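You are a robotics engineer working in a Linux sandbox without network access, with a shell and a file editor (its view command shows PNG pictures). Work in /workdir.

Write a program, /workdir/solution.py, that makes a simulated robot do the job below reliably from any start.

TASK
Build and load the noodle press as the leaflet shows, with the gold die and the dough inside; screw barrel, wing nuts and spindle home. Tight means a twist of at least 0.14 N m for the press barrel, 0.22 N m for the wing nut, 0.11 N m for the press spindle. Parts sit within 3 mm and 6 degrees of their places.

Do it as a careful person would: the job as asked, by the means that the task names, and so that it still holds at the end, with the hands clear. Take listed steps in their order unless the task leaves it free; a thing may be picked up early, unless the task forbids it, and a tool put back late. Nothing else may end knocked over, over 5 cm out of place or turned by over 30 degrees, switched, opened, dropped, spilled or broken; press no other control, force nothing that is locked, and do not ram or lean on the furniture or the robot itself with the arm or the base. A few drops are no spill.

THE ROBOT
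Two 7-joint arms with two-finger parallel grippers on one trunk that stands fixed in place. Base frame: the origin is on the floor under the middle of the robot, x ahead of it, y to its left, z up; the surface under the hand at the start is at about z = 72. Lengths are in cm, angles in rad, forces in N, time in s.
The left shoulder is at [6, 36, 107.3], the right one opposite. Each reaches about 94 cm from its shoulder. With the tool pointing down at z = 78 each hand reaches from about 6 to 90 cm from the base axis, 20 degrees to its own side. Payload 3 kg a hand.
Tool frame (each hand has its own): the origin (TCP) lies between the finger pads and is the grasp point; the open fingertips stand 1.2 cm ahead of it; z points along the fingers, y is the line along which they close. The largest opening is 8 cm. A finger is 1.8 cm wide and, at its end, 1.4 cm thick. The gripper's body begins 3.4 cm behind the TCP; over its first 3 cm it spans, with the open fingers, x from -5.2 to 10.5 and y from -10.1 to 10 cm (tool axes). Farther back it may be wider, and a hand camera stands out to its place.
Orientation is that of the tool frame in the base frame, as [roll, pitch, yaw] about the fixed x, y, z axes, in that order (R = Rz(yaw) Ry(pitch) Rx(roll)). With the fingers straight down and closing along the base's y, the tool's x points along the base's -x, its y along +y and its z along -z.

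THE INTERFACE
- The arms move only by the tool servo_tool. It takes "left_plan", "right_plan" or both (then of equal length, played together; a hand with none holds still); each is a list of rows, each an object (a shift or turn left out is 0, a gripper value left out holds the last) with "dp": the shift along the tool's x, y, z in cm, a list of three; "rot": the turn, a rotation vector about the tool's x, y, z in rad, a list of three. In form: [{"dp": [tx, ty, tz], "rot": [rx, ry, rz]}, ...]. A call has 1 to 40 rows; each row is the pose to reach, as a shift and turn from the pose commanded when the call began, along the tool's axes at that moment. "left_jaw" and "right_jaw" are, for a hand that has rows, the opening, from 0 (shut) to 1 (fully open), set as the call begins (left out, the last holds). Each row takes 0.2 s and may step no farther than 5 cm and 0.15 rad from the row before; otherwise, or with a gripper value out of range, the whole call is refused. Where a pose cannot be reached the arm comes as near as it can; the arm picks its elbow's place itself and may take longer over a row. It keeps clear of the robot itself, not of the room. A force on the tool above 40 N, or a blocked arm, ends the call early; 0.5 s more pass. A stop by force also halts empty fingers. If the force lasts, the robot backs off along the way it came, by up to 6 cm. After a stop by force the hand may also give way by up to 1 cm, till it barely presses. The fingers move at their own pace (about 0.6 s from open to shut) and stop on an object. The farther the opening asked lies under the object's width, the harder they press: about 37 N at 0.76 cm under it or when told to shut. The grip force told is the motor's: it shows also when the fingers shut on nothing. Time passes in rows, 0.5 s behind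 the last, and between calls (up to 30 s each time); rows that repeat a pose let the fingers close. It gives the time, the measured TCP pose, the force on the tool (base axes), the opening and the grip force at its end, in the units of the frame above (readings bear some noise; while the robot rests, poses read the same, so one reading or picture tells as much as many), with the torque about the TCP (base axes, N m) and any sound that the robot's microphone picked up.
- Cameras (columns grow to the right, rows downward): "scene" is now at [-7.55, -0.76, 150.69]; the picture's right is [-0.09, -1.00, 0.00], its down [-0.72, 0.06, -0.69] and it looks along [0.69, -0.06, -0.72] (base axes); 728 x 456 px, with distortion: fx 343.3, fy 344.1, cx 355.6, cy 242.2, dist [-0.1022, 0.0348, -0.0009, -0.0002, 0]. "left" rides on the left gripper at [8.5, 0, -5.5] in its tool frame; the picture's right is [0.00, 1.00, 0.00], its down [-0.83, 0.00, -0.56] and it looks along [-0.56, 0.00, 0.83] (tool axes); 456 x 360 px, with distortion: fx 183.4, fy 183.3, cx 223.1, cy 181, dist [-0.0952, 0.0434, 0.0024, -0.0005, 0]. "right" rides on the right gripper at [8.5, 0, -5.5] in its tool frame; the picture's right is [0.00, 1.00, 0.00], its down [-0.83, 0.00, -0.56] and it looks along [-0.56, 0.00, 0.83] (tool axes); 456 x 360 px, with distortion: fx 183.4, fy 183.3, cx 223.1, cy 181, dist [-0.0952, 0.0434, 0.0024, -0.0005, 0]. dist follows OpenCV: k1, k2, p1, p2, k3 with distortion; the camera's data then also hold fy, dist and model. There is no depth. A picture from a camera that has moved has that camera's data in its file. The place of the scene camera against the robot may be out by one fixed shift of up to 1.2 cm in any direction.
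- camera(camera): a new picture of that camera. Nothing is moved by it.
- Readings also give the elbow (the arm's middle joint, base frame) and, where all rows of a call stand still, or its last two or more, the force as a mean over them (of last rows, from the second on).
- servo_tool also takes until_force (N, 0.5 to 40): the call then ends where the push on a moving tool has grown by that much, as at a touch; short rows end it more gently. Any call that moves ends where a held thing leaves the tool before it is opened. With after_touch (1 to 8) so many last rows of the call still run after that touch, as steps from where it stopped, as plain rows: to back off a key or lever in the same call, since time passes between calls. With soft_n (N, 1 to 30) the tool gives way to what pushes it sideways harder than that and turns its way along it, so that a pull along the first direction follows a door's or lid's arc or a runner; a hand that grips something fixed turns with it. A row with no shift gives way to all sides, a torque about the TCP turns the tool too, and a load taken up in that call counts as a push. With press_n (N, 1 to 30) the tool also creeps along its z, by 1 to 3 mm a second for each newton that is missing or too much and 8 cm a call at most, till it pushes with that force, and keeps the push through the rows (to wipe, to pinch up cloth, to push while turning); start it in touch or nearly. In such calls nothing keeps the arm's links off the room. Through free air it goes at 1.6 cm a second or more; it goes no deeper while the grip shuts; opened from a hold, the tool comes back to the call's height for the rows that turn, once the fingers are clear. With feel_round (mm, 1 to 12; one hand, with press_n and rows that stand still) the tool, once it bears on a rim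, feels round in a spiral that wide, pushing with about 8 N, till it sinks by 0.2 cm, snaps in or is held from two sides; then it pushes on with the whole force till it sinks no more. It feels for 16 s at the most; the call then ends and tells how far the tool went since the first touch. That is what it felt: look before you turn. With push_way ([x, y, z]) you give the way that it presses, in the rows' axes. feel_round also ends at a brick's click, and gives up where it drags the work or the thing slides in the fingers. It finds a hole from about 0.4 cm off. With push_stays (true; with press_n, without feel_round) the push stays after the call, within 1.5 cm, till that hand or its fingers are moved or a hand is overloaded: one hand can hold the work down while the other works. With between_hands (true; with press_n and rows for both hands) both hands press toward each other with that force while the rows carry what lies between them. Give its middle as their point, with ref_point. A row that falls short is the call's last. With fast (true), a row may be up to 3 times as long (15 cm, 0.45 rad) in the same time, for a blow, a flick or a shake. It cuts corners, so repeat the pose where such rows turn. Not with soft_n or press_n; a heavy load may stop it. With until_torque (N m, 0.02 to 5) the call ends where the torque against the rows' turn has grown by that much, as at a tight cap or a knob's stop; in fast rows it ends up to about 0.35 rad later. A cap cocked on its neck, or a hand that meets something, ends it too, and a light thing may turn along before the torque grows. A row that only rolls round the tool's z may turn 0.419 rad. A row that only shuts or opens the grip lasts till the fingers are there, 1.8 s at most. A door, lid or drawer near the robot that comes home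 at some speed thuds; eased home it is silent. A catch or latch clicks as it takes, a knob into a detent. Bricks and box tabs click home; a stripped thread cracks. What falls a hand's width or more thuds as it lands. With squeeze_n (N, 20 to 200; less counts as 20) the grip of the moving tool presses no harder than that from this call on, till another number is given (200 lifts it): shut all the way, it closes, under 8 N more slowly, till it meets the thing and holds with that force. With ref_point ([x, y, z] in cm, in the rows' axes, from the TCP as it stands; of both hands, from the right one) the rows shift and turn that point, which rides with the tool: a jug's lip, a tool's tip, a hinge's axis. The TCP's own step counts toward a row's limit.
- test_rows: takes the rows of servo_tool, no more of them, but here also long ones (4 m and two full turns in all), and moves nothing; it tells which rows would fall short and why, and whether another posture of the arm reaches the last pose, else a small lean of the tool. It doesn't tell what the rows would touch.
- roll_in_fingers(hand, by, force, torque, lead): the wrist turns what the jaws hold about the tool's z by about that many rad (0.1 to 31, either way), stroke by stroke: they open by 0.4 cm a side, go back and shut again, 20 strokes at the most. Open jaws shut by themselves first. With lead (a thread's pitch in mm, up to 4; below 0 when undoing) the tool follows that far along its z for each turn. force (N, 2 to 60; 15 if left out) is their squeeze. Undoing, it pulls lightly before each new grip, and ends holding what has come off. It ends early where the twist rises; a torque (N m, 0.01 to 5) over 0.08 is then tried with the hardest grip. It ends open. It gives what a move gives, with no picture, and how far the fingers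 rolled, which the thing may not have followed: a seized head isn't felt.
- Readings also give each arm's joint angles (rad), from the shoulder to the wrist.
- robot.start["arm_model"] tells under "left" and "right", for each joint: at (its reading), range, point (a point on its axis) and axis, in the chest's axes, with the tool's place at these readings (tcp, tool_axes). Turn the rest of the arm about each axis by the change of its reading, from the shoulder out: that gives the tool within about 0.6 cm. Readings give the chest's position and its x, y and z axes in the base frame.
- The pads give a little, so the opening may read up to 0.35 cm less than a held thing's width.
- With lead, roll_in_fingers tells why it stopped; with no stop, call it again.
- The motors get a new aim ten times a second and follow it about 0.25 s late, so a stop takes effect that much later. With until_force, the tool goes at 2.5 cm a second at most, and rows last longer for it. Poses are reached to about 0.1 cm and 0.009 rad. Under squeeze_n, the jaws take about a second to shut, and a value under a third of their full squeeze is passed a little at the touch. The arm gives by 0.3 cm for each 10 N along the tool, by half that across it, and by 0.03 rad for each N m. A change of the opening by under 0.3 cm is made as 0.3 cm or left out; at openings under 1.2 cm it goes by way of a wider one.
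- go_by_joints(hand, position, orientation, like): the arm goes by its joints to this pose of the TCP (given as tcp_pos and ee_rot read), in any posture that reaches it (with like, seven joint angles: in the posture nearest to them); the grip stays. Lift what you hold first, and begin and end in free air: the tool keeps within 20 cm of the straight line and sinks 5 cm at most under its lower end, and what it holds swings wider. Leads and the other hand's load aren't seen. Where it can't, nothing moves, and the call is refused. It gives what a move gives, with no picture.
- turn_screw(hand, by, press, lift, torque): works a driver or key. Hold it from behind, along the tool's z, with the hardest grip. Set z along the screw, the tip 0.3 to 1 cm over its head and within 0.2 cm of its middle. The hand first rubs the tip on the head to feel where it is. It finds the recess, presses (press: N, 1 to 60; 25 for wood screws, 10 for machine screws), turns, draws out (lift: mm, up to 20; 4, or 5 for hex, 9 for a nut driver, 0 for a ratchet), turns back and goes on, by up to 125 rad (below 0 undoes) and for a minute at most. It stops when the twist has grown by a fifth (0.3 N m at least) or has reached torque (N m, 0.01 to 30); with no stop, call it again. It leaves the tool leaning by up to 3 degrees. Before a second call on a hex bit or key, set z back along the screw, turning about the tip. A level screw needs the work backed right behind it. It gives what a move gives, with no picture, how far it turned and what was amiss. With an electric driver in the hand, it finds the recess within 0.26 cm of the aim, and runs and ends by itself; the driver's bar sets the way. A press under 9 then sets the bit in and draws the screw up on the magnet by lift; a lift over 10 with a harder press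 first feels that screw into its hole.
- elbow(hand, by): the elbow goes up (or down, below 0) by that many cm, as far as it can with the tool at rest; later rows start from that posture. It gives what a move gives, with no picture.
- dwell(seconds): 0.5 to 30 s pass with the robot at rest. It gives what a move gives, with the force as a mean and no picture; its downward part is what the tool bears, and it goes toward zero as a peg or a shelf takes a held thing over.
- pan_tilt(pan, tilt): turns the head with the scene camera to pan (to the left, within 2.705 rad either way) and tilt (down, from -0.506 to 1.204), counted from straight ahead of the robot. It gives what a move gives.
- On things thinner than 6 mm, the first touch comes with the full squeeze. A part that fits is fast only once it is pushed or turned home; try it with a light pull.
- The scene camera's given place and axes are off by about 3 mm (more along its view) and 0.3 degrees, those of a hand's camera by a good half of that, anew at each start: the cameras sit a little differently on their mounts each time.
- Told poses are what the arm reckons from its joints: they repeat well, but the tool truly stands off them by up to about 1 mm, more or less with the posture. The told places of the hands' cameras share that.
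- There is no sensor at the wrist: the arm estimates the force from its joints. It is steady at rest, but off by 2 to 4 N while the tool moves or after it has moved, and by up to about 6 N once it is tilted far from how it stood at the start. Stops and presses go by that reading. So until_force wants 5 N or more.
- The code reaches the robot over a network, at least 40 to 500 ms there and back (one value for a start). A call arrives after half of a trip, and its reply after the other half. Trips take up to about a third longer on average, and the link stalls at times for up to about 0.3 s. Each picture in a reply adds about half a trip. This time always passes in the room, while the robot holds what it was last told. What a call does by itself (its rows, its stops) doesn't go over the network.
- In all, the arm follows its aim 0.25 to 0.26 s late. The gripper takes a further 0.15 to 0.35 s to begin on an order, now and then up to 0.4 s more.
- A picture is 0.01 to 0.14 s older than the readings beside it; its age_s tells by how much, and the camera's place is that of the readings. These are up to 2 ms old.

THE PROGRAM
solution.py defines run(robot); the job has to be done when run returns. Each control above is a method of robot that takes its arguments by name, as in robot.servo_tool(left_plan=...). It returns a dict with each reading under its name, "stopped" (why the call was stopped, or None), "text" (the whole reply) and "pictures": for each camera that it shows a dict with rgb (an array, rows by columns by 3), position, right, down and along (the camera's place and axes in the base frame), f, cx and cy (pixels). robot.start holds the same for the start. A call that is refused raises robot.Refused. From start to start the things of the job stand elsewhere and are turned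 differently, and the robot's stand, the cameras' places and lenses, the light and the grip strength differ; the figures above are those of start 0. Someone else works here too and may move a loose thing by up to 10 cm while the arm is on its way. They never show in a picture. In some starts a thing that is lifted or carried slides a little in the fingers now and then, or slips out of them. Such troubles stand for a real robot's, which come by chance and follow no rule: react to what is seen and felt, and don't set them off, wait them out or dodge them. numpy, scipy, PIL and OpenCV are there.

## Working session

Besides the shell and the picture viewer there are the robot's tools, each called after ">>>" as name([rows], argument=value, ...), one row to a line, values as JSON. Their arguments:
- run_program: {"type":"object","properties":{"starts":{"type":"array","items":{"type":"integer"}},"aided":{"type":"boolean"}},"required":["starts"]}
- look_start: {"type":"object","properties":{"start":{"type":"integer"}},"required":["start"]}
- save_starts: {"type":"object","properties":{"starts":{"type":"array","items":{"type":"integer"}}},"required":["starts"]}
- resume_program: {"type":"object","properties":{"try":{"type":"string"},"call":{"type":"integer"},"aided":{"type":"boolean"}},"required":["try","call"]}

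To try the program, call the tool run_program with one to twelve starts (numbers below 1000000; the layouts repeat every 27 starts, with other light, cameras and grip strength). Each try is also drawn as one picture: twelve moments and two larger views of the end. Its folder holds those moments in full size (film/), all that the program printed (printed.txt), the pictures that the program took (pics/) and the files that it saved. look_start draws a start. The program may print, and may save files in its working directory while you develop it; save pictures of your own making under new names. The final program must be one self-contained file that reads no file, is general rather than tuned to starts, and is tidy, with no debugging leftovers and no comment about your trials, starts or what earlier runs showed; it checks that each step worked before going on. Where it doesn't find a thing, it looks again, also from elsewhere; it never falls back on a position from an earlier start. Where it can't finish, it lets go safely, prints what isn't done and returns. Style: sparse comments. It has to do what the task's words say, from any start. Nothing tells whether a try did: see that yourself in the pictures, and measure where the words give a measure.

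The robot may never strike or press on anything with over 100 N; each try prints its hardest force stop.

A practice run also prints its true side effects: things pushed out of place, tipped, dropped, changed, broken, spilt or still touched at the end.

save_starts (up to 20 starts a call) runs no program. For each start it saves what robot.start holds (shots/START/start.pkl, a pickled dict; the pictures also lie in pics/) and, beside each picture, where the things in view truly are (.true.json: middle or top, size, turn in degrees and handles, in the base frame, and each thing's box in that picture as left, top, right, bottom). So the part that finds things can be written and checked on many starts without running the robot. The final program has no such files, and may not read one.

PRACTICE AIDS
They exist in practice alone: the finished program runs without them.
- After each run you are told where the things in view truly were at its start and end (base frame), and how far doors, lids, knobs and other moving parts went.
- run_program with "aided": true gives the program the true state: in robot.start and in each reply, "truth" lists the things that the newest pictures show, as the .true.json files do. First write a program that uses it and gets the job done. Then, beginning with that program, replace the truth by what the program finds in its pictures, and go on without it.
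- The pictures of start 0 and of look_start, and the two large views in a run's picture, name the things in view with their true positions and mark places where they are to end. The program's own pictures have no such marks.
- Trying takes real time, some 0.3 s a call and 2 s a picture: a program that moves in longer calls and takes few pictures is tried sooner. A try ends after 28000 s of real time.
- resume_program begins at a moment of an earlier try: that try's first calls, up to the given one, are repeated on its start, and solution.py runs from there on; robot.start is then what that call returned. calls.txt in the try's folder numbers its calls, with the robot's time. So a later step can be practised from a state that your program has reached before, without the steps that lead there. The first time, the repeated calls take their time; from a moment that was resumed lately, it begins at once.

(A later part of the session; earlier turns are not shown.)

```bash
cd /workdir; cat src/75_handling.py; sed -n 100,218p runs/056_start208/calls.txt | tr '\n' ';'
```

```text
# ---------------------------------------------------------------- taking and putting down

LIGHT_GRIP, FIRM_GRIP, FULL_GRIP = 20, 28, 200
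AWKWARD = 16
DOUGH_WIDEST, LEAST_STEP = 2.95, 0.22
# Heights above the seat: where the part first meets it, under which the part counts as in, and how deep it is led.
# feel: how wide to feel round where it catches, in mm
Descent = namedtuple('Descent', 'rim entered deepest feel')


def adapted(move, before, part):
    """The move for the part as it really lies, or None if it has to be planned again."""
    axis = 2 if part.kind in ROUND else slice(0, 3)
    choices = before @ spin(np.array([0, np.pi]))
    before = min(choices, key=lambda T: np.abs(T[:3, axis] - part.T[:3, axis]).max())
    if move.grasp.cost > 9 or np.abs(before[:3, axis] - part.T[:3, axis]).max() > 0.06 or norm(before[:3, 3] - part.p) > 0.5:
        return None
    change = rotvec(part.T @ inv(before)) * Z if part.kind not in ROUND else swing(before[:3, 2], part.T[:3, 2]) * Z
    return move._replace(grasp=move.grasp._replace(T=pose(part.p, turn(change)) @ pose(-before[:3, 3]) @ move.grasp.T))


def take(cell, part, plan, depth=0):
    """Plans a move, checks it from near by and lifts the part. Returns the move, or None if no part is in the hand."""
    move = plan(cell.obstacles(part))
    if clear_way(cell, part, plan, move, depth):
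        return None
    for attempt in range(4):
        before, seen_from = part.T, move.grasp
        part.tried_grasps.append(seen_from.T)  # stays on the list if the arm is stopped on its way there
        is_there = cell.inspect(part, seen_from)
        part.tried_grasps.pop()
        if not is_there:
            return None
        move = adapted(move, before, part) or plan(cell.obstacles(part))
        if move is None:
            return None
        if attempt or move.grasp.hand == seen_from.hand:
            note('move', part.kind, move.cost, part, move.grasp.hand, move.grasp.hold, move.place is not None and move.place[:3, 3])
            grip(cell, part, move.grasp)
            if not overturned_bar(part):
                return move
            set_aside(cell, hand_over(cell, cell.hands[move.grasp.hand]))
            return None


def pinch_dough(hand):
    """Closes till the fingers just bear on the dough. They overshoot a short step, so the opening asked never lies far
    under its width, which would dent it."""
    clear = DOUGH_WIDEST
    for attempt in range(12):
        hand.set_jaw(3.7 + 0.03 * (attempt % 4), squeeze_n=FULL_GRIP)
        hand.set_jaw(clear + 0.17 + 0.02 * (attempt % 3))
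        if hand.opening - LEAST_STEP < clear - 0.07:
            continue
        hand.set_jaw(hand.opening - LEAST_STEP)
        forces = [hand.reading('grasp_force')]
        for _ in range(2):
            hand.wait()
            forces.append(hand.reading('grasp_force'))
        note('pinch', 'dough', clear, None, hand.opening, *forces)
        if np.mean(forces) > 0.55:
            return
        clear = min(clear - 0.02, hand.opening + 0.07)
    raise Trouble('the fingers did not feel the dough')


def grip(cell, part, grasp):
    hand = cell.hands[grasp.hand]
    part.tried_grasps.append(grasp.T)
    hand.go(shifted(grasp.T, 5 * Z), grasp.opening)
    for force in (6, 8, 10):
        touched = hand.touch_down(grasp.T, force, 0.45)
        if hand.p[2] < grasp.T[2, 3] + 0.4:
            break
    else:
        raise Lost(f'the fingers did not get down beside the {part.kind}')
    if touched and tip_room(grasp.T, grasp.opening, grasp.hold.width, cell.obstacles()) < 0.3:
        hand.rise(0.1)
    if part.kind == 'dough':
        pinch_dough(hand)
    else:
        hand.set_jaw(0, squeeze_n=LIGHT_GRIP if part.kind == 'cup' else FULL_GRIP)
    note('grip', part.kind, hand.opening, None, hand.reading('grasp_force'), hand.p - grasp.T[:3, 3])
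    if abs(hand.opening - grasp.hold.width) > 0.6:
        hand.set_jaw(max(grasp.opening, hand.opening + 0.5))
        raise Trouble(f'the fingers did not close on the {part.kind} as planned')
    in_hand = inv(hand.T) @ grasp.T @ grasp.in_hand
    in_hand[1, 3] = grasp.in_hand[1, 3]
    if part.p[2] > 80 and 'force' in (hand.line(shifted(hand.T, 0.6 * Z), 0.15, until_force=14) or ''):
        hand.set_jaw(grasp.opening)
        raise Trouble(f'the {part.kind} does not come off')
    hand.load, hand.grasp = Thing(part.kind, in_hand), grasp
    cell.loose.remove(part)
    hand.line(shifted(hand.T, (4.5 if part.kind == 'dough' else 3) * Z), 1.5)
    hand.check_hold()
    if part.kind == 'dough' and not still_holds(cell, hand):
        raise Trouble('the dough slipped out of the fingers')


def still_holds(cell, hand):
    return hand.feels_load() and (hand.load.kind != 'dough' or cell.follow_load(hand, hand.look()))


def release(hand, opening):
    """Lets go, withdraws upward and returns the part as it was left."""
    part = hand.held
    hand.set_jaw(opening)
    hand.load = None
    hand.rise(5)
    return part


def put_down(cell, hand, place):
    kind, resting = hand.load.kind, place @ hand.grasp.in_hand
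    if kind == 'spindle' and resting[2, 2] > 0.9:
        return stand_in_block(cell, hand, resting)
    place = shifted(place, max(0, resting[2, 3] - (place @ hand.load.T)[2, 3]) * Z * (kind == 'dough'))
    hand.go(shifted(place, 2 * Z))
    for force in (5.5, 7.5):
        hand.touch_down(shifted(place, (0 if kind == 'dough' else -0.3) * Z), force, 0.3)
        if hand.p[2] < place[2, 3] + 0.3:
            break
    part = laid_flat(release(hand, hand.grasp.opening), cell.obstacles())
    part.T[2, 3] -= footing(part, cell.obstacles()) * (kind in BARS)
    cell.loose.append(part)
    return part


def set_aside(cell, hand):
    grasp = hand.grasp
    taken = Thing(hand.load.kind, grasp.T @ grasp.in_hand)
    move = plan_move(taken, cell.obstacles(), [grasp], Z if taken.up[2] > 0.7 else taken.up)
    put_down(cell, hand, move.place if move else grasp.T)


def hand_over(cell, giver):
    """Passes an overturned bar to the other hand, which then holds it the right way up. Returns that hand."""
    taker, bar = next(hand for hand in cell.hands.values() if hand is not giver), giver.load
    hold, giving, taking = plan_handover(bar, giver.name, giver.grasp.opening, taker.name, cell.obstacles())
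    note('handover', bar.kind, 0, None, hold, giving[:3, 3], giving[:3, 2], giving[:3, 0], taking[:3, 3], taking[:3, 2], taking[:3, 0])
    giver.go(giving)
    cell.follow_load(giver, giver.look())
    taking = giver.T @ giver.load.T @ inv(bar.T) @ inv(giving) @ taking
    taker.go(backed(taking, 10), hold.opening)
    taker.settle(backed(taking, 10), 0.1)
    if not taker.line(taking, 0.5, until_force=15):
        taker.set_jaw(0, squeeze_n=FULL_GRIP)
    note('taken', bar.kind, taker.opening, None, taker.p - taking[:3, 3], taker.reading('contact_force'), giver.reading('contact_force'))
    if abs(taker.opening - hold.width) > 0.5:
        taker.set_jaw(hold.opening)
        taker.line(backed(taker.T, 10))
        raise Trouble(f'the other hand did not get the {bar.kind}')
    in_hand, taken_from = inv(taker.T) @ giver.held.T, giver.grasp.T @ giver.grasp.in_hand
    upright = pose(taken_from[:3, 3] + 0.5 * Z) @ spin(heading(taken_from))
    taker.load, taker.grasp = Thing(bar.kind, in_hand), Grasp(taker.name, upright @ inv(in_hand), hold, hold.opening, in_hand, 0)
    giver.load = None
    giver.set_jaw(giver.grasp.opening)
    giver.line(backed(giver.T, 10))
    taker.check_hold()
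    return taker


def upright_at(T, p):
    return pose(p, turn(swing(T[:3, 2], Z)) @ T[:3, :3])


def stand_in_block(cell, hand, resting):
    block = cell.known('block')
    for _ in range(3):
        hand.go(shifted(upright_at(resting, block.p + 3.3 * Z) @ inv(hand.load.T), 4.6 * Z))
        view = hand.look()
        cell.follow_load(hand, view)
        result = fit(block, [view], [*cell.obstacles(block), hand.held], [0.2, 0.2, 0.06, 0, 0, 0.01])
        note('block', 'block', result.share, result.thing, result.sight)
        block.T[:2, 3] = result.thing.p[:2]
        seat = upright_at(resting, block.p + 3.3 * Z)
        if lower(hand, seat, Descent(2.6, 1.6, 0.0, 7)):
            release(hand, hand.grasp.opening)
            cell.loose.append(Thing('spindle', seat))
            return cell.loose[-1]
    raise Trouble('the spindle did not go into its block')


def lower(hand, seat, descent):
    """Lowers the held part into its seat, feeling round where it catches. True if it went in."""
    goal = seat @ inv(hand.load.T)
    hand.settle(shifted(goal, (descent.rim + 0.4) * Z))
    for attempt in range(4):
        hand.touch_down(shifted(goal, descent.deepest * Z), 6 + attempt, 0.2 if hand.p[2] - goal[2, 3] < 4 else 0.4)
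        hand.check_hold()
        note('lower', hand.load.kind, hand.p[2] - goal[2, 3], hand.held, hand.reading('contact_force'))
        if hand.p[2] - goal[2, 3] < descent.entered:
            return True
        if descent.feel:
            found = hand.feel_round(descent.feel)
            hand.check_hold()
            note('felt', hand.load.kind, hand.p[2] - goal[2, 3], hand.held, hand.p - goal[:3, 3], hand.reading('contact_force'))
            if not found and attempt:
                break
            if found and hand.p[2] - goal[2, 3] < descent.entered + 0.25:
                return True
            goal[:2, 3] = hand.p[:2] if found else goal[:2, 3]
    return False


def bring(cell, kind, stud):
    """Gets a part into a hand, held so that it can be seated."""
    part, moves, used_places = None, 0, []
    for _ in range(12):
        targets = seats(kind, cell.stand, stud)
        if part not in cell.loose:
            part = nearest_loose(cell, kind, targets[0, :3, 3])
        if not cell.settled:
            move_aside(cell, part)
            prepare(cell, False)
            continue
        hands = seating_hands(kind, targets, cell.obstacles(part))
        move = take(cell, part, lambda world: plan_step(part, world, hands, targets, used_places, 10 * moves))
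        if move and move.place is None:
            return cell.hands[move.grasp.hand]
        if move:
            part, moves = put_down(cell, cell.hands[move.grasp.hand], move.place), moves + 1
            used_places += [Thing(kind, part.T.copy())] * bool(part.up[2] > 0.7)
    raise Trouble(f'the {kind} could not be taken the right way')


def nearest_loose(cell, kind, point):
    if not any(t.kind == kind for t in cell.loose):
        cell.mirages = []
        cell.survey()
    if not any(t.kind == kind for t in cell.loose):
        raise Trouble(f'the {kind} was not found')
    return min((t for t in cell.loose if t.kind == kind), key=lambda t: norm(t.p - point))


def ease(part, world):
    """The cost of the best grasp there is."""
    return min([g.cost for g in any_grasps(part, world)[:1]] + [99])


def move_aside(cell, part, keep_free=(), depth=0):
    """Puts the part down where it is easy to take once the press is built."""
    stand = building_site(cell)
    future = [stand, *finished_press(stand), *keep_free]
    stud = np.sign((inv(stand.T) @ part.T)[0, 3]) * POST * (part.kind == 'nut')
    hands = seating_hands(part.kind, seats(part.kind, stand, stud), cell.fixed + [stand])
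    for _ in range(9):
        move = take(cell, part, lambda world: plan_step(part, world, hands, None, future), depth)
        if move:
            hand = cell.hands[move.grasp.hand]
            left = put_down(cell, hand, move.place)
            if not standing(left):  # it may have rolled or toppled
                cell.confirm(left, [hand.look()], [hand.name])
        if move or part not in cell.loose:
            return
    raise Trouble(f'the {part.kind} could not be moved aside')


def lies_on(upper, part):
    hull = carry(part.T, part.shape.hull)
    above = np.c_[hull[hull[:, 2] > part.p[2]] + 0.7 * Z, np.zeros((hull[:, 2] > part.p[2]).sum())]
    return upper.p[2] > part.p[2] and clearance(above[None], [upper])[0] < 0


def clear_way(cell, part, plan, move, depth):
    """Moves what hinders the plan for the part: another part or the stand. True if it did so."""
    others = [t for t in cell.loose if t is not part and t.kind != 'ribbon die'] if depth < 2 else []
    keep_free = [Thing('elbow room', pose(part.p))]
    for other in others:
        if lies_on(other, part):
            move_aside(cell, other, keep_free, depth + 1)
            return True
    if move and move.grasp.cost < AWKWARD + 6 * (part.kind == 'nut'):
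        return False
    posts_free = all(t.kind != 'yoke' for t in cell.built) and all(t.p[2] < 78 for t in cell.loose)
    if posts_free and depth < 2 and ease(part, cell.fixed + cell.press) >= AWKWARD + 12 * bool(cell.built) and make_room(cell, part, depth):
        return True
    near = [t for t in others if not move or norm(t.p - part.p) < t.shape.radius + part.shape.radius + 8]
    plans = [(plan(cell.obstacles(part, other)), other) for other in near]
    freed, other = min((p for p in plans if p[0]), key=lambda p: p[0].cost + 5 * (p[1].kind in BARS), default=(None, None))
    if freed and (not move or freed.grasp.cost < move.grasp.cost - 8):
        if freed.place is not None:
            resting = freed.place @ freed.grasp.in_hand
            keep_free += [Thing(part.kind, resting), Thing('elbow room', pose(resting[:3, 3]))]
        move_aside(cell, other, keep_free, depth + 1)
        return True
    if move:
        return False
    part.confirmed = not part.confirmed
    if part.confirmed:
        cell.confirm(part)
    elif part.kind not in BARS or any_grasps(part, cell.obstacles(part)) or not drag_nearer(cell, part):
        raise Trouble(f'there is no way to take the {part.kind}')
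    return True


def drag_nearer(cell, bar):
    plan = plan_drag(bar, cell.obstacles(bar))
    if plan is None:
        return False
    hand, path = cell.hands[plan[0]], plan[1]
    hand.go(shifted(path[0], 4 * Z), 0)
    thing, score = cell.locate(bar, [hand.look()], 2.5)
    note('drag', bar.kind, score, thing)
    if score >= LEAST_SCORE[bar.kind]:
        holes = [min(carry(t.T, np.array([[-POST, 0, 0.55], [POST, 0, 0.55]])), key=lambda p: norm(p - path[0, :3, 3])) for t in (bar, thing)]
        path = shifted(path, holes[1] - holes[0])
        hand.settle(shifted(path[0], 2 * Z), 0.1)
        hand.touch_down(shifted(path[0], -0.7 * Z), 6, 0.2)
        note('hook', bar.kind, hand.p[2] - path[0, 2, 3], None, hand.reading('contact_force'))
        for step in np.diff(path[:, :3, 3], axis=0):
            hand.line(shifted(hand.T, step), 0.5, press_n=7, push_way=list(map(float, -hand.T[2, :3])))
            note('hooked', bar.kind, hand.p[2] - path[0, 2, 3], None, hand.p, hand.reading('contact_force'))
        hand.rise(5)
    cell.loose.remove(bar)
    if not cell.search_near(bar.kind, hand.p, 15):
        cell.survey()
    return True


def make_room(cell, part=None, depth=0):
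    """Slides the stand to a better place, or first moves a part that is in its way. True if it did either."""
    move, in_the_way = plan_shift(cell.press, cell.home, cell.obstacles(), part, depth < 2) or (None, [])
    if in_the_way:
        move_aside(cell, in_the_way[0], [Thing('sliding room', T) for T in move.place[3::3]], depth + 1)
    elif move:
        shift_stand(cell, move)
    return move is not None


def shift_stand(cell, move):
    grasp = move.grasp
    hand = cell.hands[grasp.hand]
    hand.go(shifted(grasp.T, 6 * Z), grasp.opening)
    cell.follow_stand([hand.look()])
    start = cell.stand.T @ inv(grasp.in_hand)
    hand.settle(shifted(start, 5 * Z), 0.1)
    for force in (8, 10):
        hand.touch_down(start, force, 0.45)
        if hand.p[2] < start[2, 3] + 0.5:
            break
    else:
        raise Lost('the fingers did not get down beside the post')
    hand.set_jaw(0, squeeze_n=FULL_GRIP)
    was_propped, way = is_propped(cell.stand.T), start @ inv(grasp.T) @ move.place
    way = way[np.r_[[0] * 4, 0:len(way), [-1] * 5]]
    raised = np.minimum(np.r_[1:len(way) + 1], np.r_[len(way) - 1:-1:-1]).clip(0, 5) / 5
    rows = shifted(tipped(way, np.sign(inv(grasp.in_hand)[0, 3]), 0.09 * raised), np.outer(0.4 * raised, Z)) @ inv(grasp.in_hand)
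    if hand.opening > 0.9:
        hand.play(np.concatenate([hand.between(rows[0], 0.5, 0.04), rows[1:]]))
    note('shift', 'stand', hand.opening, None, hand.reading('contact_force'), hand.p - rows[-1, :3, 3], rows[-1, :3, 3] - start[:3, 3])
    cell.put_stand(levelled(way[norm(rows[:, :3, 3] - hand.p).argmin()], cell.home))
    cell.settled = False
    if hand.opening > 0.5:
        hand.set_jaw(grasp.opening + 1)
    hand.rise(6)
    if not cell.follow_stand(cell.look_at(cell.stand.p + 6 * Z, 2, [hand.name]), slack=1.5):
        raise Lost('the stand is not where it was slid')
    if was_propped or is_propped(cell.stand.T):
        raise Lost('the stand came down on something')


def is_astray(cell):
    return displacement(cell.stand.T, cell.home) > 1.05


def building_site(cell):
    return Thing('stand', cell.home if is_astray(cell) else cell.stand.T)


def shut_in(cell, part):
    """Whether the part would be hard to take once the press is built."""
    stand = building_site(cell)
    if part.kind == 'ribbon die' or clearance(np.r_[part.p, part.shape.radius + 10][None], [stand]) >= 3:
        return False
    press = finished_press(stand) * (part.kind not in ('cup', 'bridge'))
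    return ease(part, [*cell.fixed, stand, *press]) > max(AWKWARD - 4, ease(part, cell.fixed) + 6)


def prepare(cell, fetching):
    """Fetches the parts that the built press would shut in, and brings the stand into reach of the hands."""
    if not cell.stand:
        cell.survey()
    for _ in range(16):
        part = next((t for t in cell.loose if fetching and shut_in(cell, t)), None)
        if part:
            move_aside(cell, part)
        elif stand_strain(cell.stand) < 3 and not is_astray(cell) or not make_room(cell):
            break
    cell.settled = True


100 222.4 s camera;101 224.5 s servo_tool;102 228.0 s servo_tool;103 230.0 s servo_tool;104 231.2 s servo_tool;105 232.9 s servo_tool;106 234.6 s servo_tool;107 235.6 s servo_tool;108 235.8 s camera;109 238.1 s servo_tool;110 238.3 s camera;111 240.6 s servo_tool;112 240.8 s camera;113 244.8 s servo_tool;114 245.0 s camera;115 246.4 s servo_tool;116 246.7 s camera;117 248.7 s servo_tool;118 248.9 s camera;119 250.4 s servo_tool;120 250.6 s camera;121 252.8 s servo_tool;122 256.7 s servo_tool;123 256.9 s camera;124 258.5 s servo_tool;125 258.7 s camera;126 260.3 s servo_tool;127 260.6 s camera;128 262.2 s servo_tool;129 262.4 s camera;130 282.9 s servo_tool;131 286.0 s servo_tool;132 286.2 s camera;133 288.3 s servo_tool;134 288.5 s camera;135 291.8 s servo_tool;136 292.0 s camera;137 293.6 s servo_tool;138 293.9 s camera;139 296.7 s servo_tool;140 299.4 s servo_tool;141 299.6 s camera;142 301.3 s servo_tool;143 301.5 s camera;144 304.3 s servo_tool;145 307.3 s servo_tool;146 307.5 s camera;147 308.9 s servo_tool;148 309.1 s camera;149 312.0 s servo_tool;150 312.2 s camera;151 313.7 s servo_tool;152 313.9 s camera;153 316.9 s servo_tool;154 320.2 s servo_tool;155 320.4 s camera;156 321.9 s servo_tool;157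 322.1 s camera;158 323.9 s servo_tool;159 324.1 s camera;160 325.5 s servo_tool;161 325.7 s camera;162 347.3 s servo_tool;163 350.4 s servo_tool;164 350.6 s camera;165 353.6 s servo_tool;166 353.8 s camera;167 357.2 s servo_tool;168 357.4 s camera;169 359.2 s servo_tool;170 359.4 s camera;171 363.1 s servo_tool;172 366.3 s servo_tool;173 366.6 s camera;174 368.2 s servo_tool;175 368.4 s camera;176 372.7 s servo_tool;177 376.0 s servo_tool;178 376.2 s camera;179 378.1 s servo_tool;180 378.2 s camera;181 382.1 s servo_tool;182 385.4 s servo_tool;183 385.6 s camera;184 387.2 s servo_tool;185 387.4 s camera;186 391.1 s servo_tool;187 393.4 s servo_tool;188 393.6 s camera;189 395.0 s servo_tool;190 395.2 s camera;191 397.1 s servo_tool;192 397.3 s camera;193 398.7 s servo_tool;194 398.9 s camera;195 401.2 s servo_tool;196 404.7 s servo_tool;197 405.0 s camera;198 406.4 s servo_tool;199 406.6 s camera;200 408.3 s servo_tool;201 408.6 s camera;202 410.0 s servo_tool;203 410.2 s camera;204 440.8 s servo_tool;205 443.9 s servo_tool;206 444.1 s camera;207 446.2 s servo_tool;208 446.4 s camera;209 450.5 s servo_tool;210 450.7 s camera;211 452.6 s servo_tool;212 452.8 s camera;213 456.6 s servo_tool;214 459.8 s servo_tool;215 460.0 s camera;216 461.7 s servo_tool;217 461.9 s camera;218 467.7 s servo_tool;
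```

```bash
cd /workdir; cat src/20_shapes.py | sed -n 1,200p; cat tmp/mkdev.sh; ls -la --time-style=full-iso runs/056_start200/solution.py runs/056_start2*/calls.txt | awk '{print $7,$9}'; ls -la --time-style=full-iso solution.py; nproc; uptime
```

```text
# ---------------------------------------------------------------- shapes of the kit

class Solid:
    """A convex prism along its frame's z; a round one may taper."""

    def __init__(self, outline, z0, z1, frame=pose(), taper=1.0, is_round=False):
        outline = np.asarray(outline, float)
        low = np.c_[outline * taper, np.full(len(outline), z0)]
        high = np.c_[outline, np.full(len(outline), z1)]
        sides = unit(np.cross(np.roll(high, -1, 0) - high, high - low))
        edges = []
        for i in range(len(outline)):
            j = (i + 1) % len(outline)
            edges += [(high[i], high[j], sides[i], Z, True), (low[i], low[j], sides[i], -Z, True),
                      (low[j], high[j], sides[i], sides[j], not is_round)]
        self.edges = [(*carry(frame, np.array(e[:2])), frame[:3, :3] @ e[2], frame[:3, :3] @ e[3], e[4]) for e in edges]
        self.normals = np.vstack([sides, Z, -Z]) @ frame[:3, :3].T
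        self.offsets = dot(self.normals, carry(frame, np.vstack([high, high[0], low[0]])))
        self.corners = carry(frame, np.vstack([low, high]))
        lo, hi = high.min(0) - [0, 0, z1 - z0], high.max(0)
        self.to_local, self.half, self.is_round = inv(frame @ pose((lo + hi) / 2)), (hi - lo) / 2, is_round

    def inside(self, count):
        middle = self.corners.mean(0)
        rim = (self.corners + np.multiply.outer([0, 0.25, 0.5, 0.75], np.roll(self.corners, 1, 0) - self.corners)).reshape(-1, 3)
        return middle + 0.7 * (rim[::1 + len(rim) // count] - middle)

    def distance(self, points):
        q = np.abs(carry(self.to_local, points))
        q = np.c_[np.hypot(q[:, 0], q[:, 1]), q[:, 2]] - self.half[1:] if self.is_round else q - self.half
        return norm(np.maximum(q, 0)) + np.minimum(q.max(1), 0)

    def hides(self, points, eye, grown):
        gap = points @ self.normals.T - self.offsets - grown
        rate = (eye - points) @ self.normals.T
        t = -gap / np.where(np.abs(rate) < 1e-9, 1e-9, rate)
        return np.where(rate < -1e-9, t, 0).max(1).clip(0) < np.where(rate < -1e-9, 1, t).min(1)


def ring(r, n=24):
    return r * level(np.arange(n) * 2 * np.pi / n)[:, :2]


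def disc(r, z0, z1, x=0.0, r0=None):
    return Solid(ring(r * 1.005), z0, z1, pose([x, 0, 0]), (r0 or r) / r, True)


def slab(sx, sy, z0, z1, x=0.0, y=0.0):
    return Solid(np.array([[1, 1], [-1, 1], [-1, -1], [1, -1]]) * [sx / 2, sy / 2], z0, z1, pose([x, y, 0]))


def mouth(r, z, x=0.0, facing=1):
    """The edge of a hole in a flat face."""
    points = np.c_[ring(r * 1.015, 12) + [x, 0], np.full(12, z)]
    return [(a, b, facing * Z, facing * Z, True) for a, b in zip(points, np.roll(points, -1, 0))]


class Shape:
    def __init__(self, solids, mouths=(), spacing=0.4, tinted=1):
        self.solids = solids
        rows = []
        for a, b, n1, n2, sharp in sum([s.edges for s in solids] + list(mouths), []):
            count = max(1, round(norm(b - a) / spacing))
            for k in range(count):
                rows.append([*(a + (b - a) * (k + 0.5) / count), *unit(b - a), *n1, *n2, sharp, norm(b - a) / count])
        rows = np.array(rows)
        self.points, self.tangents, self.faces1, self.faces2 = (rows[:, i:i + 3] for i in (0, 3, 6, 9))
        self.sharp, self.lengths = rows[:, 12] > 0, rows[:, 13]
        self.corners = np.vstack([s.corners for s in solids])
        self.radius = norm(self.corners).max()
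        self.core = np.vstack([solid.inside(33 // tinted) for solid in solids[:tinted]])
        chosen, gap = [], np.full(len(rows), 9.0)
        while gap.max() > 1.0:
            chosen.append(self.points[gap.argmax()])
            gap = np.minimum(gap, norm(self.points - chosen[-1]))
        self.hull = np.array(chosen)


def wing(side):
    outline = np.array([(0.7, 0.2), (1.1, 0.3), (1.9, 1.1), (1.9, 2.1), (1.2, 2.1), (0.7, 1.2)]) - [0, 1.05]
    return Solid(outline, -0.17, 0.17, spin(np.pi * (side < 0)) @ pose(R=turn(X * np.pi / 2)))


def holes(r, z0, z1, xs=(0,)):
    return [mouth(r, z, x, facing) for x in xs for z, facing in ((z0, -1), (z1, 1))]


POST = 7.0
SHAPES = {
    'board': Shape([slab(63.9, 29.9, -0.6, 0)], spacing=2),
    'rails': Shape([slab(0.96, 15.9, 0, 1.2, x) for x in (-4.5, 4.5)], spacing=1),
    'block': Shape([slab(5, 5, 0, 2.75)], [mouth(0.69, 2.75)]),
    'leaflet': Shape([slab(44, 19.3, 0, 0.5, y=9.3),
                      Solid([(22, 30), (-22, 30), (-22, 0), (22, 0)], -0.3, 0.4, pose(R=turn(X * 1.1)))], spacing=3),
    'stand': Shape([slab(19.92, 10.92, 0, 1.2), disc(2.9, 1.1, 1.2)]
                   + [disc(r, z0, z1, x) for x in (-POST, POST)
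                      for r, z0, z1 in ((0.93, 1.2, 6.55), (0.64, 6.55, 15.55), (0.36, 15.55, 18.25))], spacing=0.6),
    'cup': Shape([disc(2.86, -1.85, 1.75, r0=2.5)], [mouth(2.58, 1.75)]),
    'bridge': Shape([slab(17.56, 5.78, -0.8, 0.15), disc(2.16, 0.15, 0.75)],
                    [mouth(1.85, 0.75), *holes(0.71, -0.8, 0.15, (-POST, POST))], spacing=0.6),
    'die': Shape([disc(1.76, -0.5, 0.42)]),
    'ribbon die': Shape([disc(1.76, -0.5, 0.42)]),
    'barrel': Shape([disc(2.65, -2.9, -1.65), disc(2.04, -1.65, 2.87)], [mouth(1.77, 2.87), mouth(2.2, -2.9, facing=-1)], tinted=2),
    'dough': Shape([disc(1.43, -1.55, 1.4)]),
    'piston': Shape([disc(1.6, -1.45, -0.5), disc(0.87, -0.5, 1.38)]),
    'yoke': Shape([slab(17.54, 2.97, -0.6, 0.55)], holes(0.46, -0.6, 0.55, (-POST, POST)) + holes(0.63, -0.6, 0.55), spacing=0.6),
    'nut': Shape([disc(0.8, -1.05, 0.06), wing(1), wing(-1)], holes(0.4, -1.05, 0.06), spacing=0.3, tinted=3),
    'spindle': Shape([Solid(ring(2.24, 6)[:, ::-1] * [-1, 1], 1.58, 3.1), disc(0.52, -3.1, 1.58)]),
    'elbow room': Shape([disc(6, -2, 2)], spacing=3),
    'sliding room': Shape([slab(23.2, 14.2, 0, 1.2)], spacing=3),
    'pads': Shape([slab(1.73, 0.92, -0.47, 1.04, y=y) for y in (-4.46, 4.46)], spacing=0.2),
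    'finger': Shape([slab(1.8, 1.45, -0.5, 1.1, y=0.68),
                     Solid([(1.4, 0.1), (0.9, -0.4), (2.1, -3.5), (3.7, -3.5), (3.0, -1.5)], -0.95, 0.95, pose(R=np.array([Y, Z, X]).T))]),
}


class Thing:
    def __init__(self, kind, T):
        self.kind, self.shape, self.T = kind, SHAPES[kind], T
        self.tried_grasps, self.confirmed = [], False

    @property
    def p(self):
        return self.T[:3, 3]

    @property
    def up(self):
        """The vertical in the thing's own axes."""
        return self.T[2, :3]


def clearance(balls, things):
    """The least gap between each set of balls (x, y, z, r) and the things."""
    flat = balls.reshape(-1, 4)
    gaps = np.full(len(flat), 3.0)
    for thing in things:
        corners = carry(thing.T, thing.shape.corners)
        near = np.flatnonzero(flat[:, 2] - flat[:, 3] < corners[:, 2].max() + 3)
        outside = np.maximum(corners.min(0) - flat[near, :3], flat[near, :3] - corners.max(0)).max(1)
        near = near[outside < flat[near, 3] + 3]
        if len(near):
            local = carry(inv(thing.T), flat[near, :3])
            for solid in thing.shape.solids:
                gaps[near] = np.minimum(gaps[near], solid.distance(local) - flat[near, 3])
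    return gaps.reshape(balls.shape[:-1]).min(-1)


cd /workdir; cat src/[0-8]*.py tmp/dev.py $1 > solution.py; python3 -m pyflakes solution.py 2>/dev/null; python3 -c "import ast;ast.parse(open('solution.py').read())"
00:00:00.000000000 runs/056_start200/calls.txt
11:18:07.717496324 runs/056_start200/solution.py
00:00:00.000000000 runs/056_start201/calls.txt
00:00:00.000000000 runs/056_start202/calls.txt
00:00:00.000000000 runs/056_start203/calls.txt
00:00:00.000000000 runs/056_start204/calls.txt
00:00:00.000000000 runs/056_start205/calls.txt
00:00:00.000000000 runs/056_start206/calls.txt
00:00:00.000000000 runs/056_start207/calls.txt
00:00:00.000000000 runs/056_start208/calls.txt
00:00:00.000000000 runs/056_start209/calls.txt
00:00:00.000000000 runs/056_start210/calls.txt
00:00:00.000000000 runs/056_start211/calls.txt
-rw-r--r-- 1 agent agent 116935 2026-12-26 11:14:29.705293674 +0000 solution.py
2
 12:03:08 up 20:14,  0 users,  load average: 0.01, 0.06, 0.35
```

```bash
cd /workdir; cat src/70_cell.py; ls tmp/*.py | tr '\n' ' '; grep -n "def laid_flat" -A28 src/*.py
```

```text
# ---------------------------------------------------------------- keeping track of the work place

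KIT = ('bridge', 'yoke', 'cup', 'piston', 'die', 'spindle', 'ribbon die', 'barrel', 'dough', 'nut', 'nut')
LEAST_SCORE = {**dict.fromkeys(('board', 'stand', *KIT), 0.5), 'die': 0.45, 'nut': 0.42, 'dough': 0.3, 'spindle': 0.3, 'ribbon die': 0.55}
COLOURED = ('bridge', 'yoke', 'cup', 'piston', 'die', 'dough')
CAMERA, CAMERA_SLOPE = np.array([8.5, 0, -5.5]), 0.594
LOOKOUTS = {'left': [(59, 20, 0.33), (69, 22, 0.42), (67, 7, 0.42), (59, 2, 0.33)],
            'right': [(59, -19, 0.33), (68, -17, 0.42), (69, -40, 0.42), (59, -42, 0.33)]}


def aimed(eye, yaw, slope):
    """The tool pose that puts the camera at eye, looking along yaw at this slope from the vertical."""
    R = turn(np.multiply.outer(yaw, Z)) @ turn(np.multiply.outer(CAMERA_SLOPE - slope, Y)) @ DOWN
    return pose(eye - R @ CAMERA, R)


def best_fit(thing, steps, views, world, slack, basis=np.eye(3)):
    """The best of the fits that start from where the thing is expected, and from these steps away."""
    starts = [Thing(thing.kind, moved(thing.T, np.kron(np.eye(2), basis) @ step)) for step in np.vstack([np.zeros(6), *steps])]
    fits = [fit(start, views, world, slack, basis=basis) for start in starts]
    return max(fits, key=lambda f: f.share + 0.03 * (f is fits[0]))


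def gone_by(thing, T):
    """How far the thing's corners are at most from where they would be at T."""
    return norm(carry(thing.T, thing.shape.corners) - carry(T, thing.shape.corners)).max()


def rating(thing, views, known):
    return match(thing, np.zeros((1, 3)), views, clue_maps(thing.kind, views, known))[0]


class Cell:
    def __init__(self, robot):
        self.robot, self.reply = robot, robot.start
        self.hands = {name: Hand(self, name) for name in SIDES}
        self.fixed, self.built, self.loose, self.mirages = [], [], [], []
        self.stand = self.home = None
        self.settled = True

    @property
    def press(self):
        return [self.stand, *self.built]

    def obstacles(self, *without):
        return [t for t in (*self.fixed, self.stand, *self.built, *self.loose) if t and t not in without]

    def make_way(self, hand):
        for other in self.hands.values():
            if other is not hand and not other.parked and not other.load:
                other.park()

    def known(self, kind):
        return next(t for t in self.obstacles() if t.kind == kind)

    def missing(self):
        kinds = list(KIT)
        for thing in self.built + self.loose:
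            kinds.remove(thing.kind)
        return kinds

    def overview(self):
        views = []
        for hand in sorted(self.hands.values(), key=lambda h: (h.parked, h.name)):
            taken = []
            for x, y, slope in LOOKOUTS[hand.name]:
                hand.go(aimed(np.array([x, y, 105]), 0, slope), 8)
                taken.append(hand.look())
            if not hand.lens.calibrated:
                calibrate(taken)
            views += taken
        return views

    def survey(self):
        """Looks over the whole table and brings the list of things up to date."""
        views = self.overview()
        self.find_furnishings(views)
        for part in list(self.loose):
            thing, score = self.locate(part, views, 2.5)
            note('again', part.kind, score, thing)
            if score < LEAST_SCORE[part.kind]:
                self.loose.remove(part)
            elif norm(thing.p - part.p) > 0.5:
                part.T = thing.T
        for kind in self.missing():
            thing, score = find(kind, views, self.obstacles() + [t for t in self.mirages if t.kind == kind])
            note('survey', kind, score, thing)
            if score >= LEAST_SCORE[kind]:
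                self.loose.append(thing)
        for kind in self.missing():
            if not self.search_closely(kind, views) and self.built and kind in COLOURED:
                thing, score = self.search_press(kind)
                self.loose += [thing] * bool(score >= LEAST_SCORE[kind] + 0.1)

    def find_furnishings(self, views):
        board, score = find('board', views, [])
        note('board', 'board', score, board)
        if score >= LEAST_SCORE['board'] and not (self.fixed and gone_by(furnishings(board)[0], self.fixed[0].T) < 1):
            self.fixed[:3] = furnishings(board)
        if not self.fixed:
            raise Trouble('the board was not found')
        if self.stand:
            return self.follow_stand(views, slack=0.5, least_change=0.6)
        stand, score = find('stand', views, self.fixed)
        if score < LEAST_SCORE['stand']:
            raise Trouble('the stand was not found')
        self.fixed += find_leaflet(views, [*self.fixed, stand])
        self.stand, self.home = stand, stand.T.copy()

    def search_closely(self, kind, views):
        return any(self.search_near(kind, spot, 3) for spot in spots(kind, views, clue_maps(kind, views, self.obstacles()), None, 0))

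    def search_press(self, kind, views=()):
        views = [*views, *self.look_at(self.stand.p + (SEAT_HEIGHT[kind] + 2) * Z, 2, earlier=views)]
        thing, score = find_on_press(kind, views, self.obstacles(), self.press)
        note('on press', kind, score, thing)
        return thing, score

    def search_near(self, kind, spot, within):
        spot = np.r_[spot[:2], floor_height(spot[None], self.obstacles())[0] + 1.5]
        views = self.look_at(spot, 2)
        thing, score = find(kind, views, self.obstacles(), spot, within) if views else (None, 0)
        note('closely', kind, score, thing)
        if score >= LEAST_SCORE[kind]:
            self.loose.append(thing)
        return score >= LEAST_SCORE[kind]

    def look_for(self, hand, part):
        """Finds a part that has got away: straight under where it was, near by, or anywhere."""
        views, known = [hand.look()], self.obstacles()
        over_barrel = self.built and self.built[-1].kind == 'barrel' and norm((part.p - self.stand.p)[:2]) < 4
        if part.kind == 'dough' and over_barrel and self.dough_is_in(self.look_at(self.built[-1].p + 3 * Z)):
            return self.loose.append(Thing('dough', seats('dough', self.stand)[0]))
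        drops = np.arange(0, footing(part, known) + 0.5, 0.25)
        scores = match(part, -np.outer(drops, Z), views, clue_maps(part.kind, views, [])) if len(drops) else np.zeros(0)
        candidates = [find(part.kind, views, known, part.p, 4)]
        for drop in drops[np.argsort(-scores)[:2]]:
            thing = fit(Thing(part.kind, shifted(part.T, -drop * Z)), views, known, [0.3, 0.3, 0.3, 0.05, 0.05, 0.1]).thing
            if clearance(np.r_[thing.p, 1.0][None], [t for t in known if t.kind != 'board']) < 2 + 3 * (part.kind in BARS):
                candidates.append((thing, rating(thing, views, []) - 0.1))
        if part.kind in BARS and part.p[2] > 78 and norm((part.p - self.stand.p)[:2]) < 12:
            candidates.append(self.search_press(part.kind, views))
        thing, score = max(candidates, key=lambda c: c[1])
        note('lost', part.kind, score, thing, [c[1] for c in candidates])
        if score >= LEAST_SCORE[part.kind]:
            self.loose.append(thing)
        elif not self.search_near(part.kind, part.p, 12):
            self.survey()

    def look_at(self, point, count=1, hands=SIDES, earlier=()):
        """Views of a point from near by, each from another side."""
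        yaw, slope, far = (a.ravel() for a in np.meshgrid(np.arange(24) * np.pi / 12, (0.2, 0.4, 0.6, 0.8), (15, 19, 24)))
        eyes = point - far[:, None] * (np.sin(slope)[:, None] * level(yaw) - np.cos(slope)[:, None] * Z)
        T, cost, views = aimed(eyes, yaw, slope), 0.6 * far + 5 * np.abs(slope - 0.5), []
        for thing in self.obstacles():
            local = carry(inv(thing.T), np.vstack([point, eyes]))
            cost += 10 * np.any([solid.hides(local[1:], local[0], 0.8) for solid in thing.shape.solids if solid.distance(local[:1]) > 0.8], 0)
        for _ in range(count):
            stale = sum(2 * (7 - norm(eyes - view.eye)).clip(0) for view in (*earlier, *views))
            costs = {hand: cost + stale + 3 * strain(hand.name, T, 8.0, self.obstacles()) + 4 * hand.parked
                     + np.abs(posture(hand.name, T)[1] - hand.roll) for hand in map(self.hands.get, hands)}
            hand = min(costs, key=lambda h: costs[h].min())
            if np.isfinite(costs[hand].min()):
                hand.go(T[costs[hand].argmin()], 8)
                views.append(hand.look())
        return views

    def locate(self, part, views, within):
        known = self.obstacles(part)
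        if part.p[2] < 78 and not (part.kind == 'spindle' and part.up[2] > 0.9):
            return find(part.kind, views, known, part.p, within + 3 * (part.kind in BARS))
        thing = best_fit(part, np.outer([-0.35, 0.35], np.eye(6)[5]), views, known, [0.3, 0.3, 0.3, 0.03, 0.03, 0.2]).thing
        return thing, rating(thing, views, [])

    def inspect(self, part, grasp):
        """Looks at the part on the way down to the grasp and corrects its pose. False if it is not where it was."""
        hand, least, views = self.hands[grasp.hand], LEAST_SCORE[part.kind], []
        for rise, opening in ((11, 8), (5, grasp.opening)):
            T = shifted(grasp.T, rise * Z)
            if unit(carry(T, CAMERA[None])[0] - part.p)[2] > 0.6 and np.isfinite(strain(hand.name, T[None], opening, self.obstacles(part))):
                hand.go(T, opening)
                views.append(hand.look())
            else:
                views += self.look_at(part.p, 1, [hand.name], views)
            if len(views) == 1:
                thing, score = self.locate(part, views, 2.5)
                note('look', part.kind, score, thing)
                if score < 0.85 * least:
                    thing, score = self.locate(part, views, 12)
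                    note('wide', part.kind, score, thing)
                if score >= least and norm(thing.p - part.p) > 1.5:
                    part.T = thing.T
                    return False
        return self.confirm(part, views, [hand.name])

    def confirm(self, part, views=(), hands=SIDES):
        """Corrects the part's pose from near views, with new ones in doubt. False if it is not where it was."""
        least = LEAST_SCORE[part.kind]
        thing, score = self.locate(part, views, 2.5) if views else (None, 0)
        note('both', part.kind, score, thing, *([rating(thing, [v], self.obstacles(part)) for v in views] if thing else []))
        if score < least + 0.05 or rating(thing, views[-1:], self.obstacles(part)) < 0.4 * least:
            thing, score = self.locate(part, [*views[-1:], *self.look_at(part.p, 2, hands, views)], 2.5)
            note('doubt', part.kind, score, thing)
        if score < 0.85 * least:
            self.loose.remove(part)
            self.mirages.append(part)
            if not self.search_near(part.kind, part.p, 12):
                self.survey()
            return False
        part.T = thing.T
        return True

    def dough_is_in(self, views):
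        """The empty bore mirrors the gold die; dough that is stuck in the mouth is bright."""
        barrel, shares = self.known('barrel'), []
        points = barrel.p + np.c_[ring(0.9, 12), np.full(12, 1.25)]
        for view in views:
            at_mouth = points + (view.eye - points) * 1.65 / (view.eye[2] - points[0, 2])
            uv = view.project(points[norm((at_mouth - barrel.p)[:, :2]) < 1.55])
            if len(uv):
                shares += list(lookup(view.likeness('die') + view.likeness('dough'), uv[None]).ravel())
        note('bore', 'dough', np.mean(shares), None, len(shares))
        return len(shares) > 2 and np.mean(shares) < 0.45

    def follow_stand(self, views, held=(), slack=0.25, least_change=0):
        """Corrects the pose of the stand, and with it that of the parts on it. False if it is not to be seen."""
        stand = self.stand

        def refit(T, slack):
            world = [*self.fixed, *self.loose, *held, *(Thing(t.kind, T @ inv(stand.T) @ t.T) for t in self.built)]
            give = 0.02 * is_propped(T)
            return fit(Thing('stand', T), views, world, [slack, slack, 0.06 + 10 * give, give, give, slack / 10],
                       (1.2 * slack, 0.6 * slack, 0.15, 0.06, 0.0))

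        result = refit(stand.T, slack)
        enough = 0.6 * result.sight
        if not self.settled and result.sight > 60:  # it may have come down on something
            flat = levelled(result.thing.T, self.home)
            starts = [flat, *(tipped(flat, end, angle) for end in (-1, 1) for angle in (0.05, 0.1, 0.15))]
            result = max([result] + [refit(T, 0.6) for T in starts], key=lambda f: f.share - 0.07 * is_propped(f.thing.T))
        for reach in (1.2, 2.4):
            if result.share < 0.5 and result.sight > 60:
                steps = itertools.product((-reach, 0, reach), (-reach, 0, reach), [0], [0], [0], (-0.1, 0, 0.1))
                starts = [moved(result.thing.T, np.array(step)) for step in steps]
                found = find('stand', views, self.fixed, stand.p, 12)[0] if reach > 2 else None
                starts += [found.T @ spin(np.pi * (found.T[:3, 0] @ stand.T[:3, 0] < 0))] if found else []
                result = max([result] + [refit(T, 0.6) for T in starts], key=lambda f: f.share * min(f.sight, enough))
        note('stand', 'stand', result.share, result.thing, result.sight)
        if result.share < 0.42 and result.sight > 60:
            return False
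        if gone_by(result.thing, stand.T) > least_change:
            self.put_stand(result.thing.T)
        return True

    def put_stand(self, T):
        motion = (T if is_propped(T) else levelled(T, self.home)) @ inv(self.stand.T)
        for thing in self.press:
            thing.T = motion @ thing.T

    def follow_load(self, hand, view):
        """Corrects how the part sits in the fingers. False if it is not to be seen there."""
        may_tilt = hand.load.kind not in ('die', 'dough', 'piston')  # too little of these shows to tell their tilt
        steps = np.diag([0.6, 0, 0.6, 0, 0.15, 0])[[0, 2, 4][:2 + may_tilt]]
        result = best_fit(hand.held, [steps, -steps], [view], [], [0.25, 0.04, 0.1, 0.005, 0.03 * may_tilt, 0.05], hand.T[:3, :3])
        note('held', hand.load.kind, result.share, result.thing, result.sight, (inv(hand.T) @ result.thing.T - hand.load.T)[:3, 3], rating(result.thing, [view], []))
        hand.load.T = inv(hand.T) @ result.thing.T
        return result.share + rating(result.thing, [view], []) > (0.4 if hand.load.kind == 'dough' else 0.65)


tmp/base.py tmp/bundle.py tmp/closetest.py tmp/collect.py tmp/data.py tmp/dev.py tmp/dl.py tmp/droptest.py tmp/dry.py tmp/dryr.py tmp/e1.py tmp/e10.py tmp/e11.py tmp/e12.py tmp/e13.py tmp/e2.py tmp/e3.py tmp/e4.py tmp/e5.py tmp/e6.py tmp/e7.py tmp/e8.py tmp/e9.py tmp/findtest.py tmp/geo.py tmp/lib.py tmp/list.py tmp/m1.py tmp/mkfinal.py tmp/mknuts.py tmp/mont.py tmp/nb.py tmp/nuttest.py tmp/ov.py tmp/plantest.py tmp/rd.py tmp/rdJ.py tmp/reach.py tmp/resume.py tmp/rows.py tmp/sheet.py tmp/shifttest.py tmp/slips.py tmp/standtest.py tmp/sub.py tmp/t.py tmp/t10.py tmp/t11.py tmp/t12.py tmp/t13.py tmp/t14.py tmp/t15.py tmp/t16.py tmp/t17.py tmp/t18.py tmp/t2.py tmp/t20.py tmp/t21.py tmp/t22.py tmp/t30.py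 tmp/t31.py tmp/t32.py tmp/t33.py tmp/t34.py tmp/t35.py tmp/t40.py tmp/t41.py tmp/t42.py tmp/t43.py tmp/t44.py tmp/t8.py tmp/t9.py tmp/truthcell.py tmp/x.py tmp/x_d.py src/55_find.py:124:def laid_flat(thing, world):
src/55_find.py-125-    up, height, _ = nearest_rest(thing)
src/55_find.py-126-    z = thing.p[2] if thing.kind in BARS else floor_height(thing.p[None], world)[0] + height
src/55_find.py-127-    return Thing(thing.kind, pose([*thing.p[:2], z], turn(swing(thing.T[:3, :3] @ up, Z)) @ thing.T[:3, :3]))
src/55_find.py-128-
src/55_find.py-129-
src/55_find.py-130-def polish(starts, views, known, maps):
src/55_find.py-131-    """The best fit of a loose thing from these starts, lying flat or leaning, and its score."""
src/55_find.py-132-    kind, radius, tried = starts[0].kind, starts[0].shape.radius, []
src/55_find.py-133-    tilt = min(0.15, 0.7 / radius)
src/55_find.py-134-
src/55_find.py-135-    def attempt(start, flat):
src/55_find.py-136-        slack = [0.4, 0.4, 0.4 * (kind in BARS), 0, 0, 0.15] if flat else [0.4, 0.4, 0.2, 0.1, 0.1, 0.15]
src/55_find.py-137-        thing = fit(laid_flat(start, known) if flat else start, views, known, slack).thing
src/55_find.py-138-        gap, against = footing(thing, known), nearest_rest(thing)[2]
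src/55_find.py-139-        if not flat:
src/55_find.py-140-            uneven = kind in BARS or lean_axis(thing.p, radius, known).any()
src/55_find.py-141-            against = 0.02 + 0.6 * against if uneven else against + (0.15 if kind == 'spindle' else 0.08)
src/55_find.py-142-        against += 0.25 * max(-0.15 - gap, (gap - 0.2) * (kind not in BARS), 0)
src/55_find.py-143-        tried.append((match(thing, np.zeros((1, 3)), views, maps)[0] - against, thing))
src/55_find.py-144-
src/55_find.py-145-    def best():
src/55_find.py-146-        return max(tried, key=lambda t: t[0])[::-1]
src/55_find.py-147-
src/55_find.py-148-    for start in starts:
src/55_find.py-149-        attempt(start, nearest_rest(start)[0] @ start.up > 0.99)
src/55_find.py-150-    if kind == 'bridge':  # it looks much the same from below
src/55_find.py-151-        starts = [Thing(kind, best()[0].T @ pose(-0.65 * Z, turn(np.pi * X))), *starts]
src/55_find.py-152-        attempt(starts[0], True)
```

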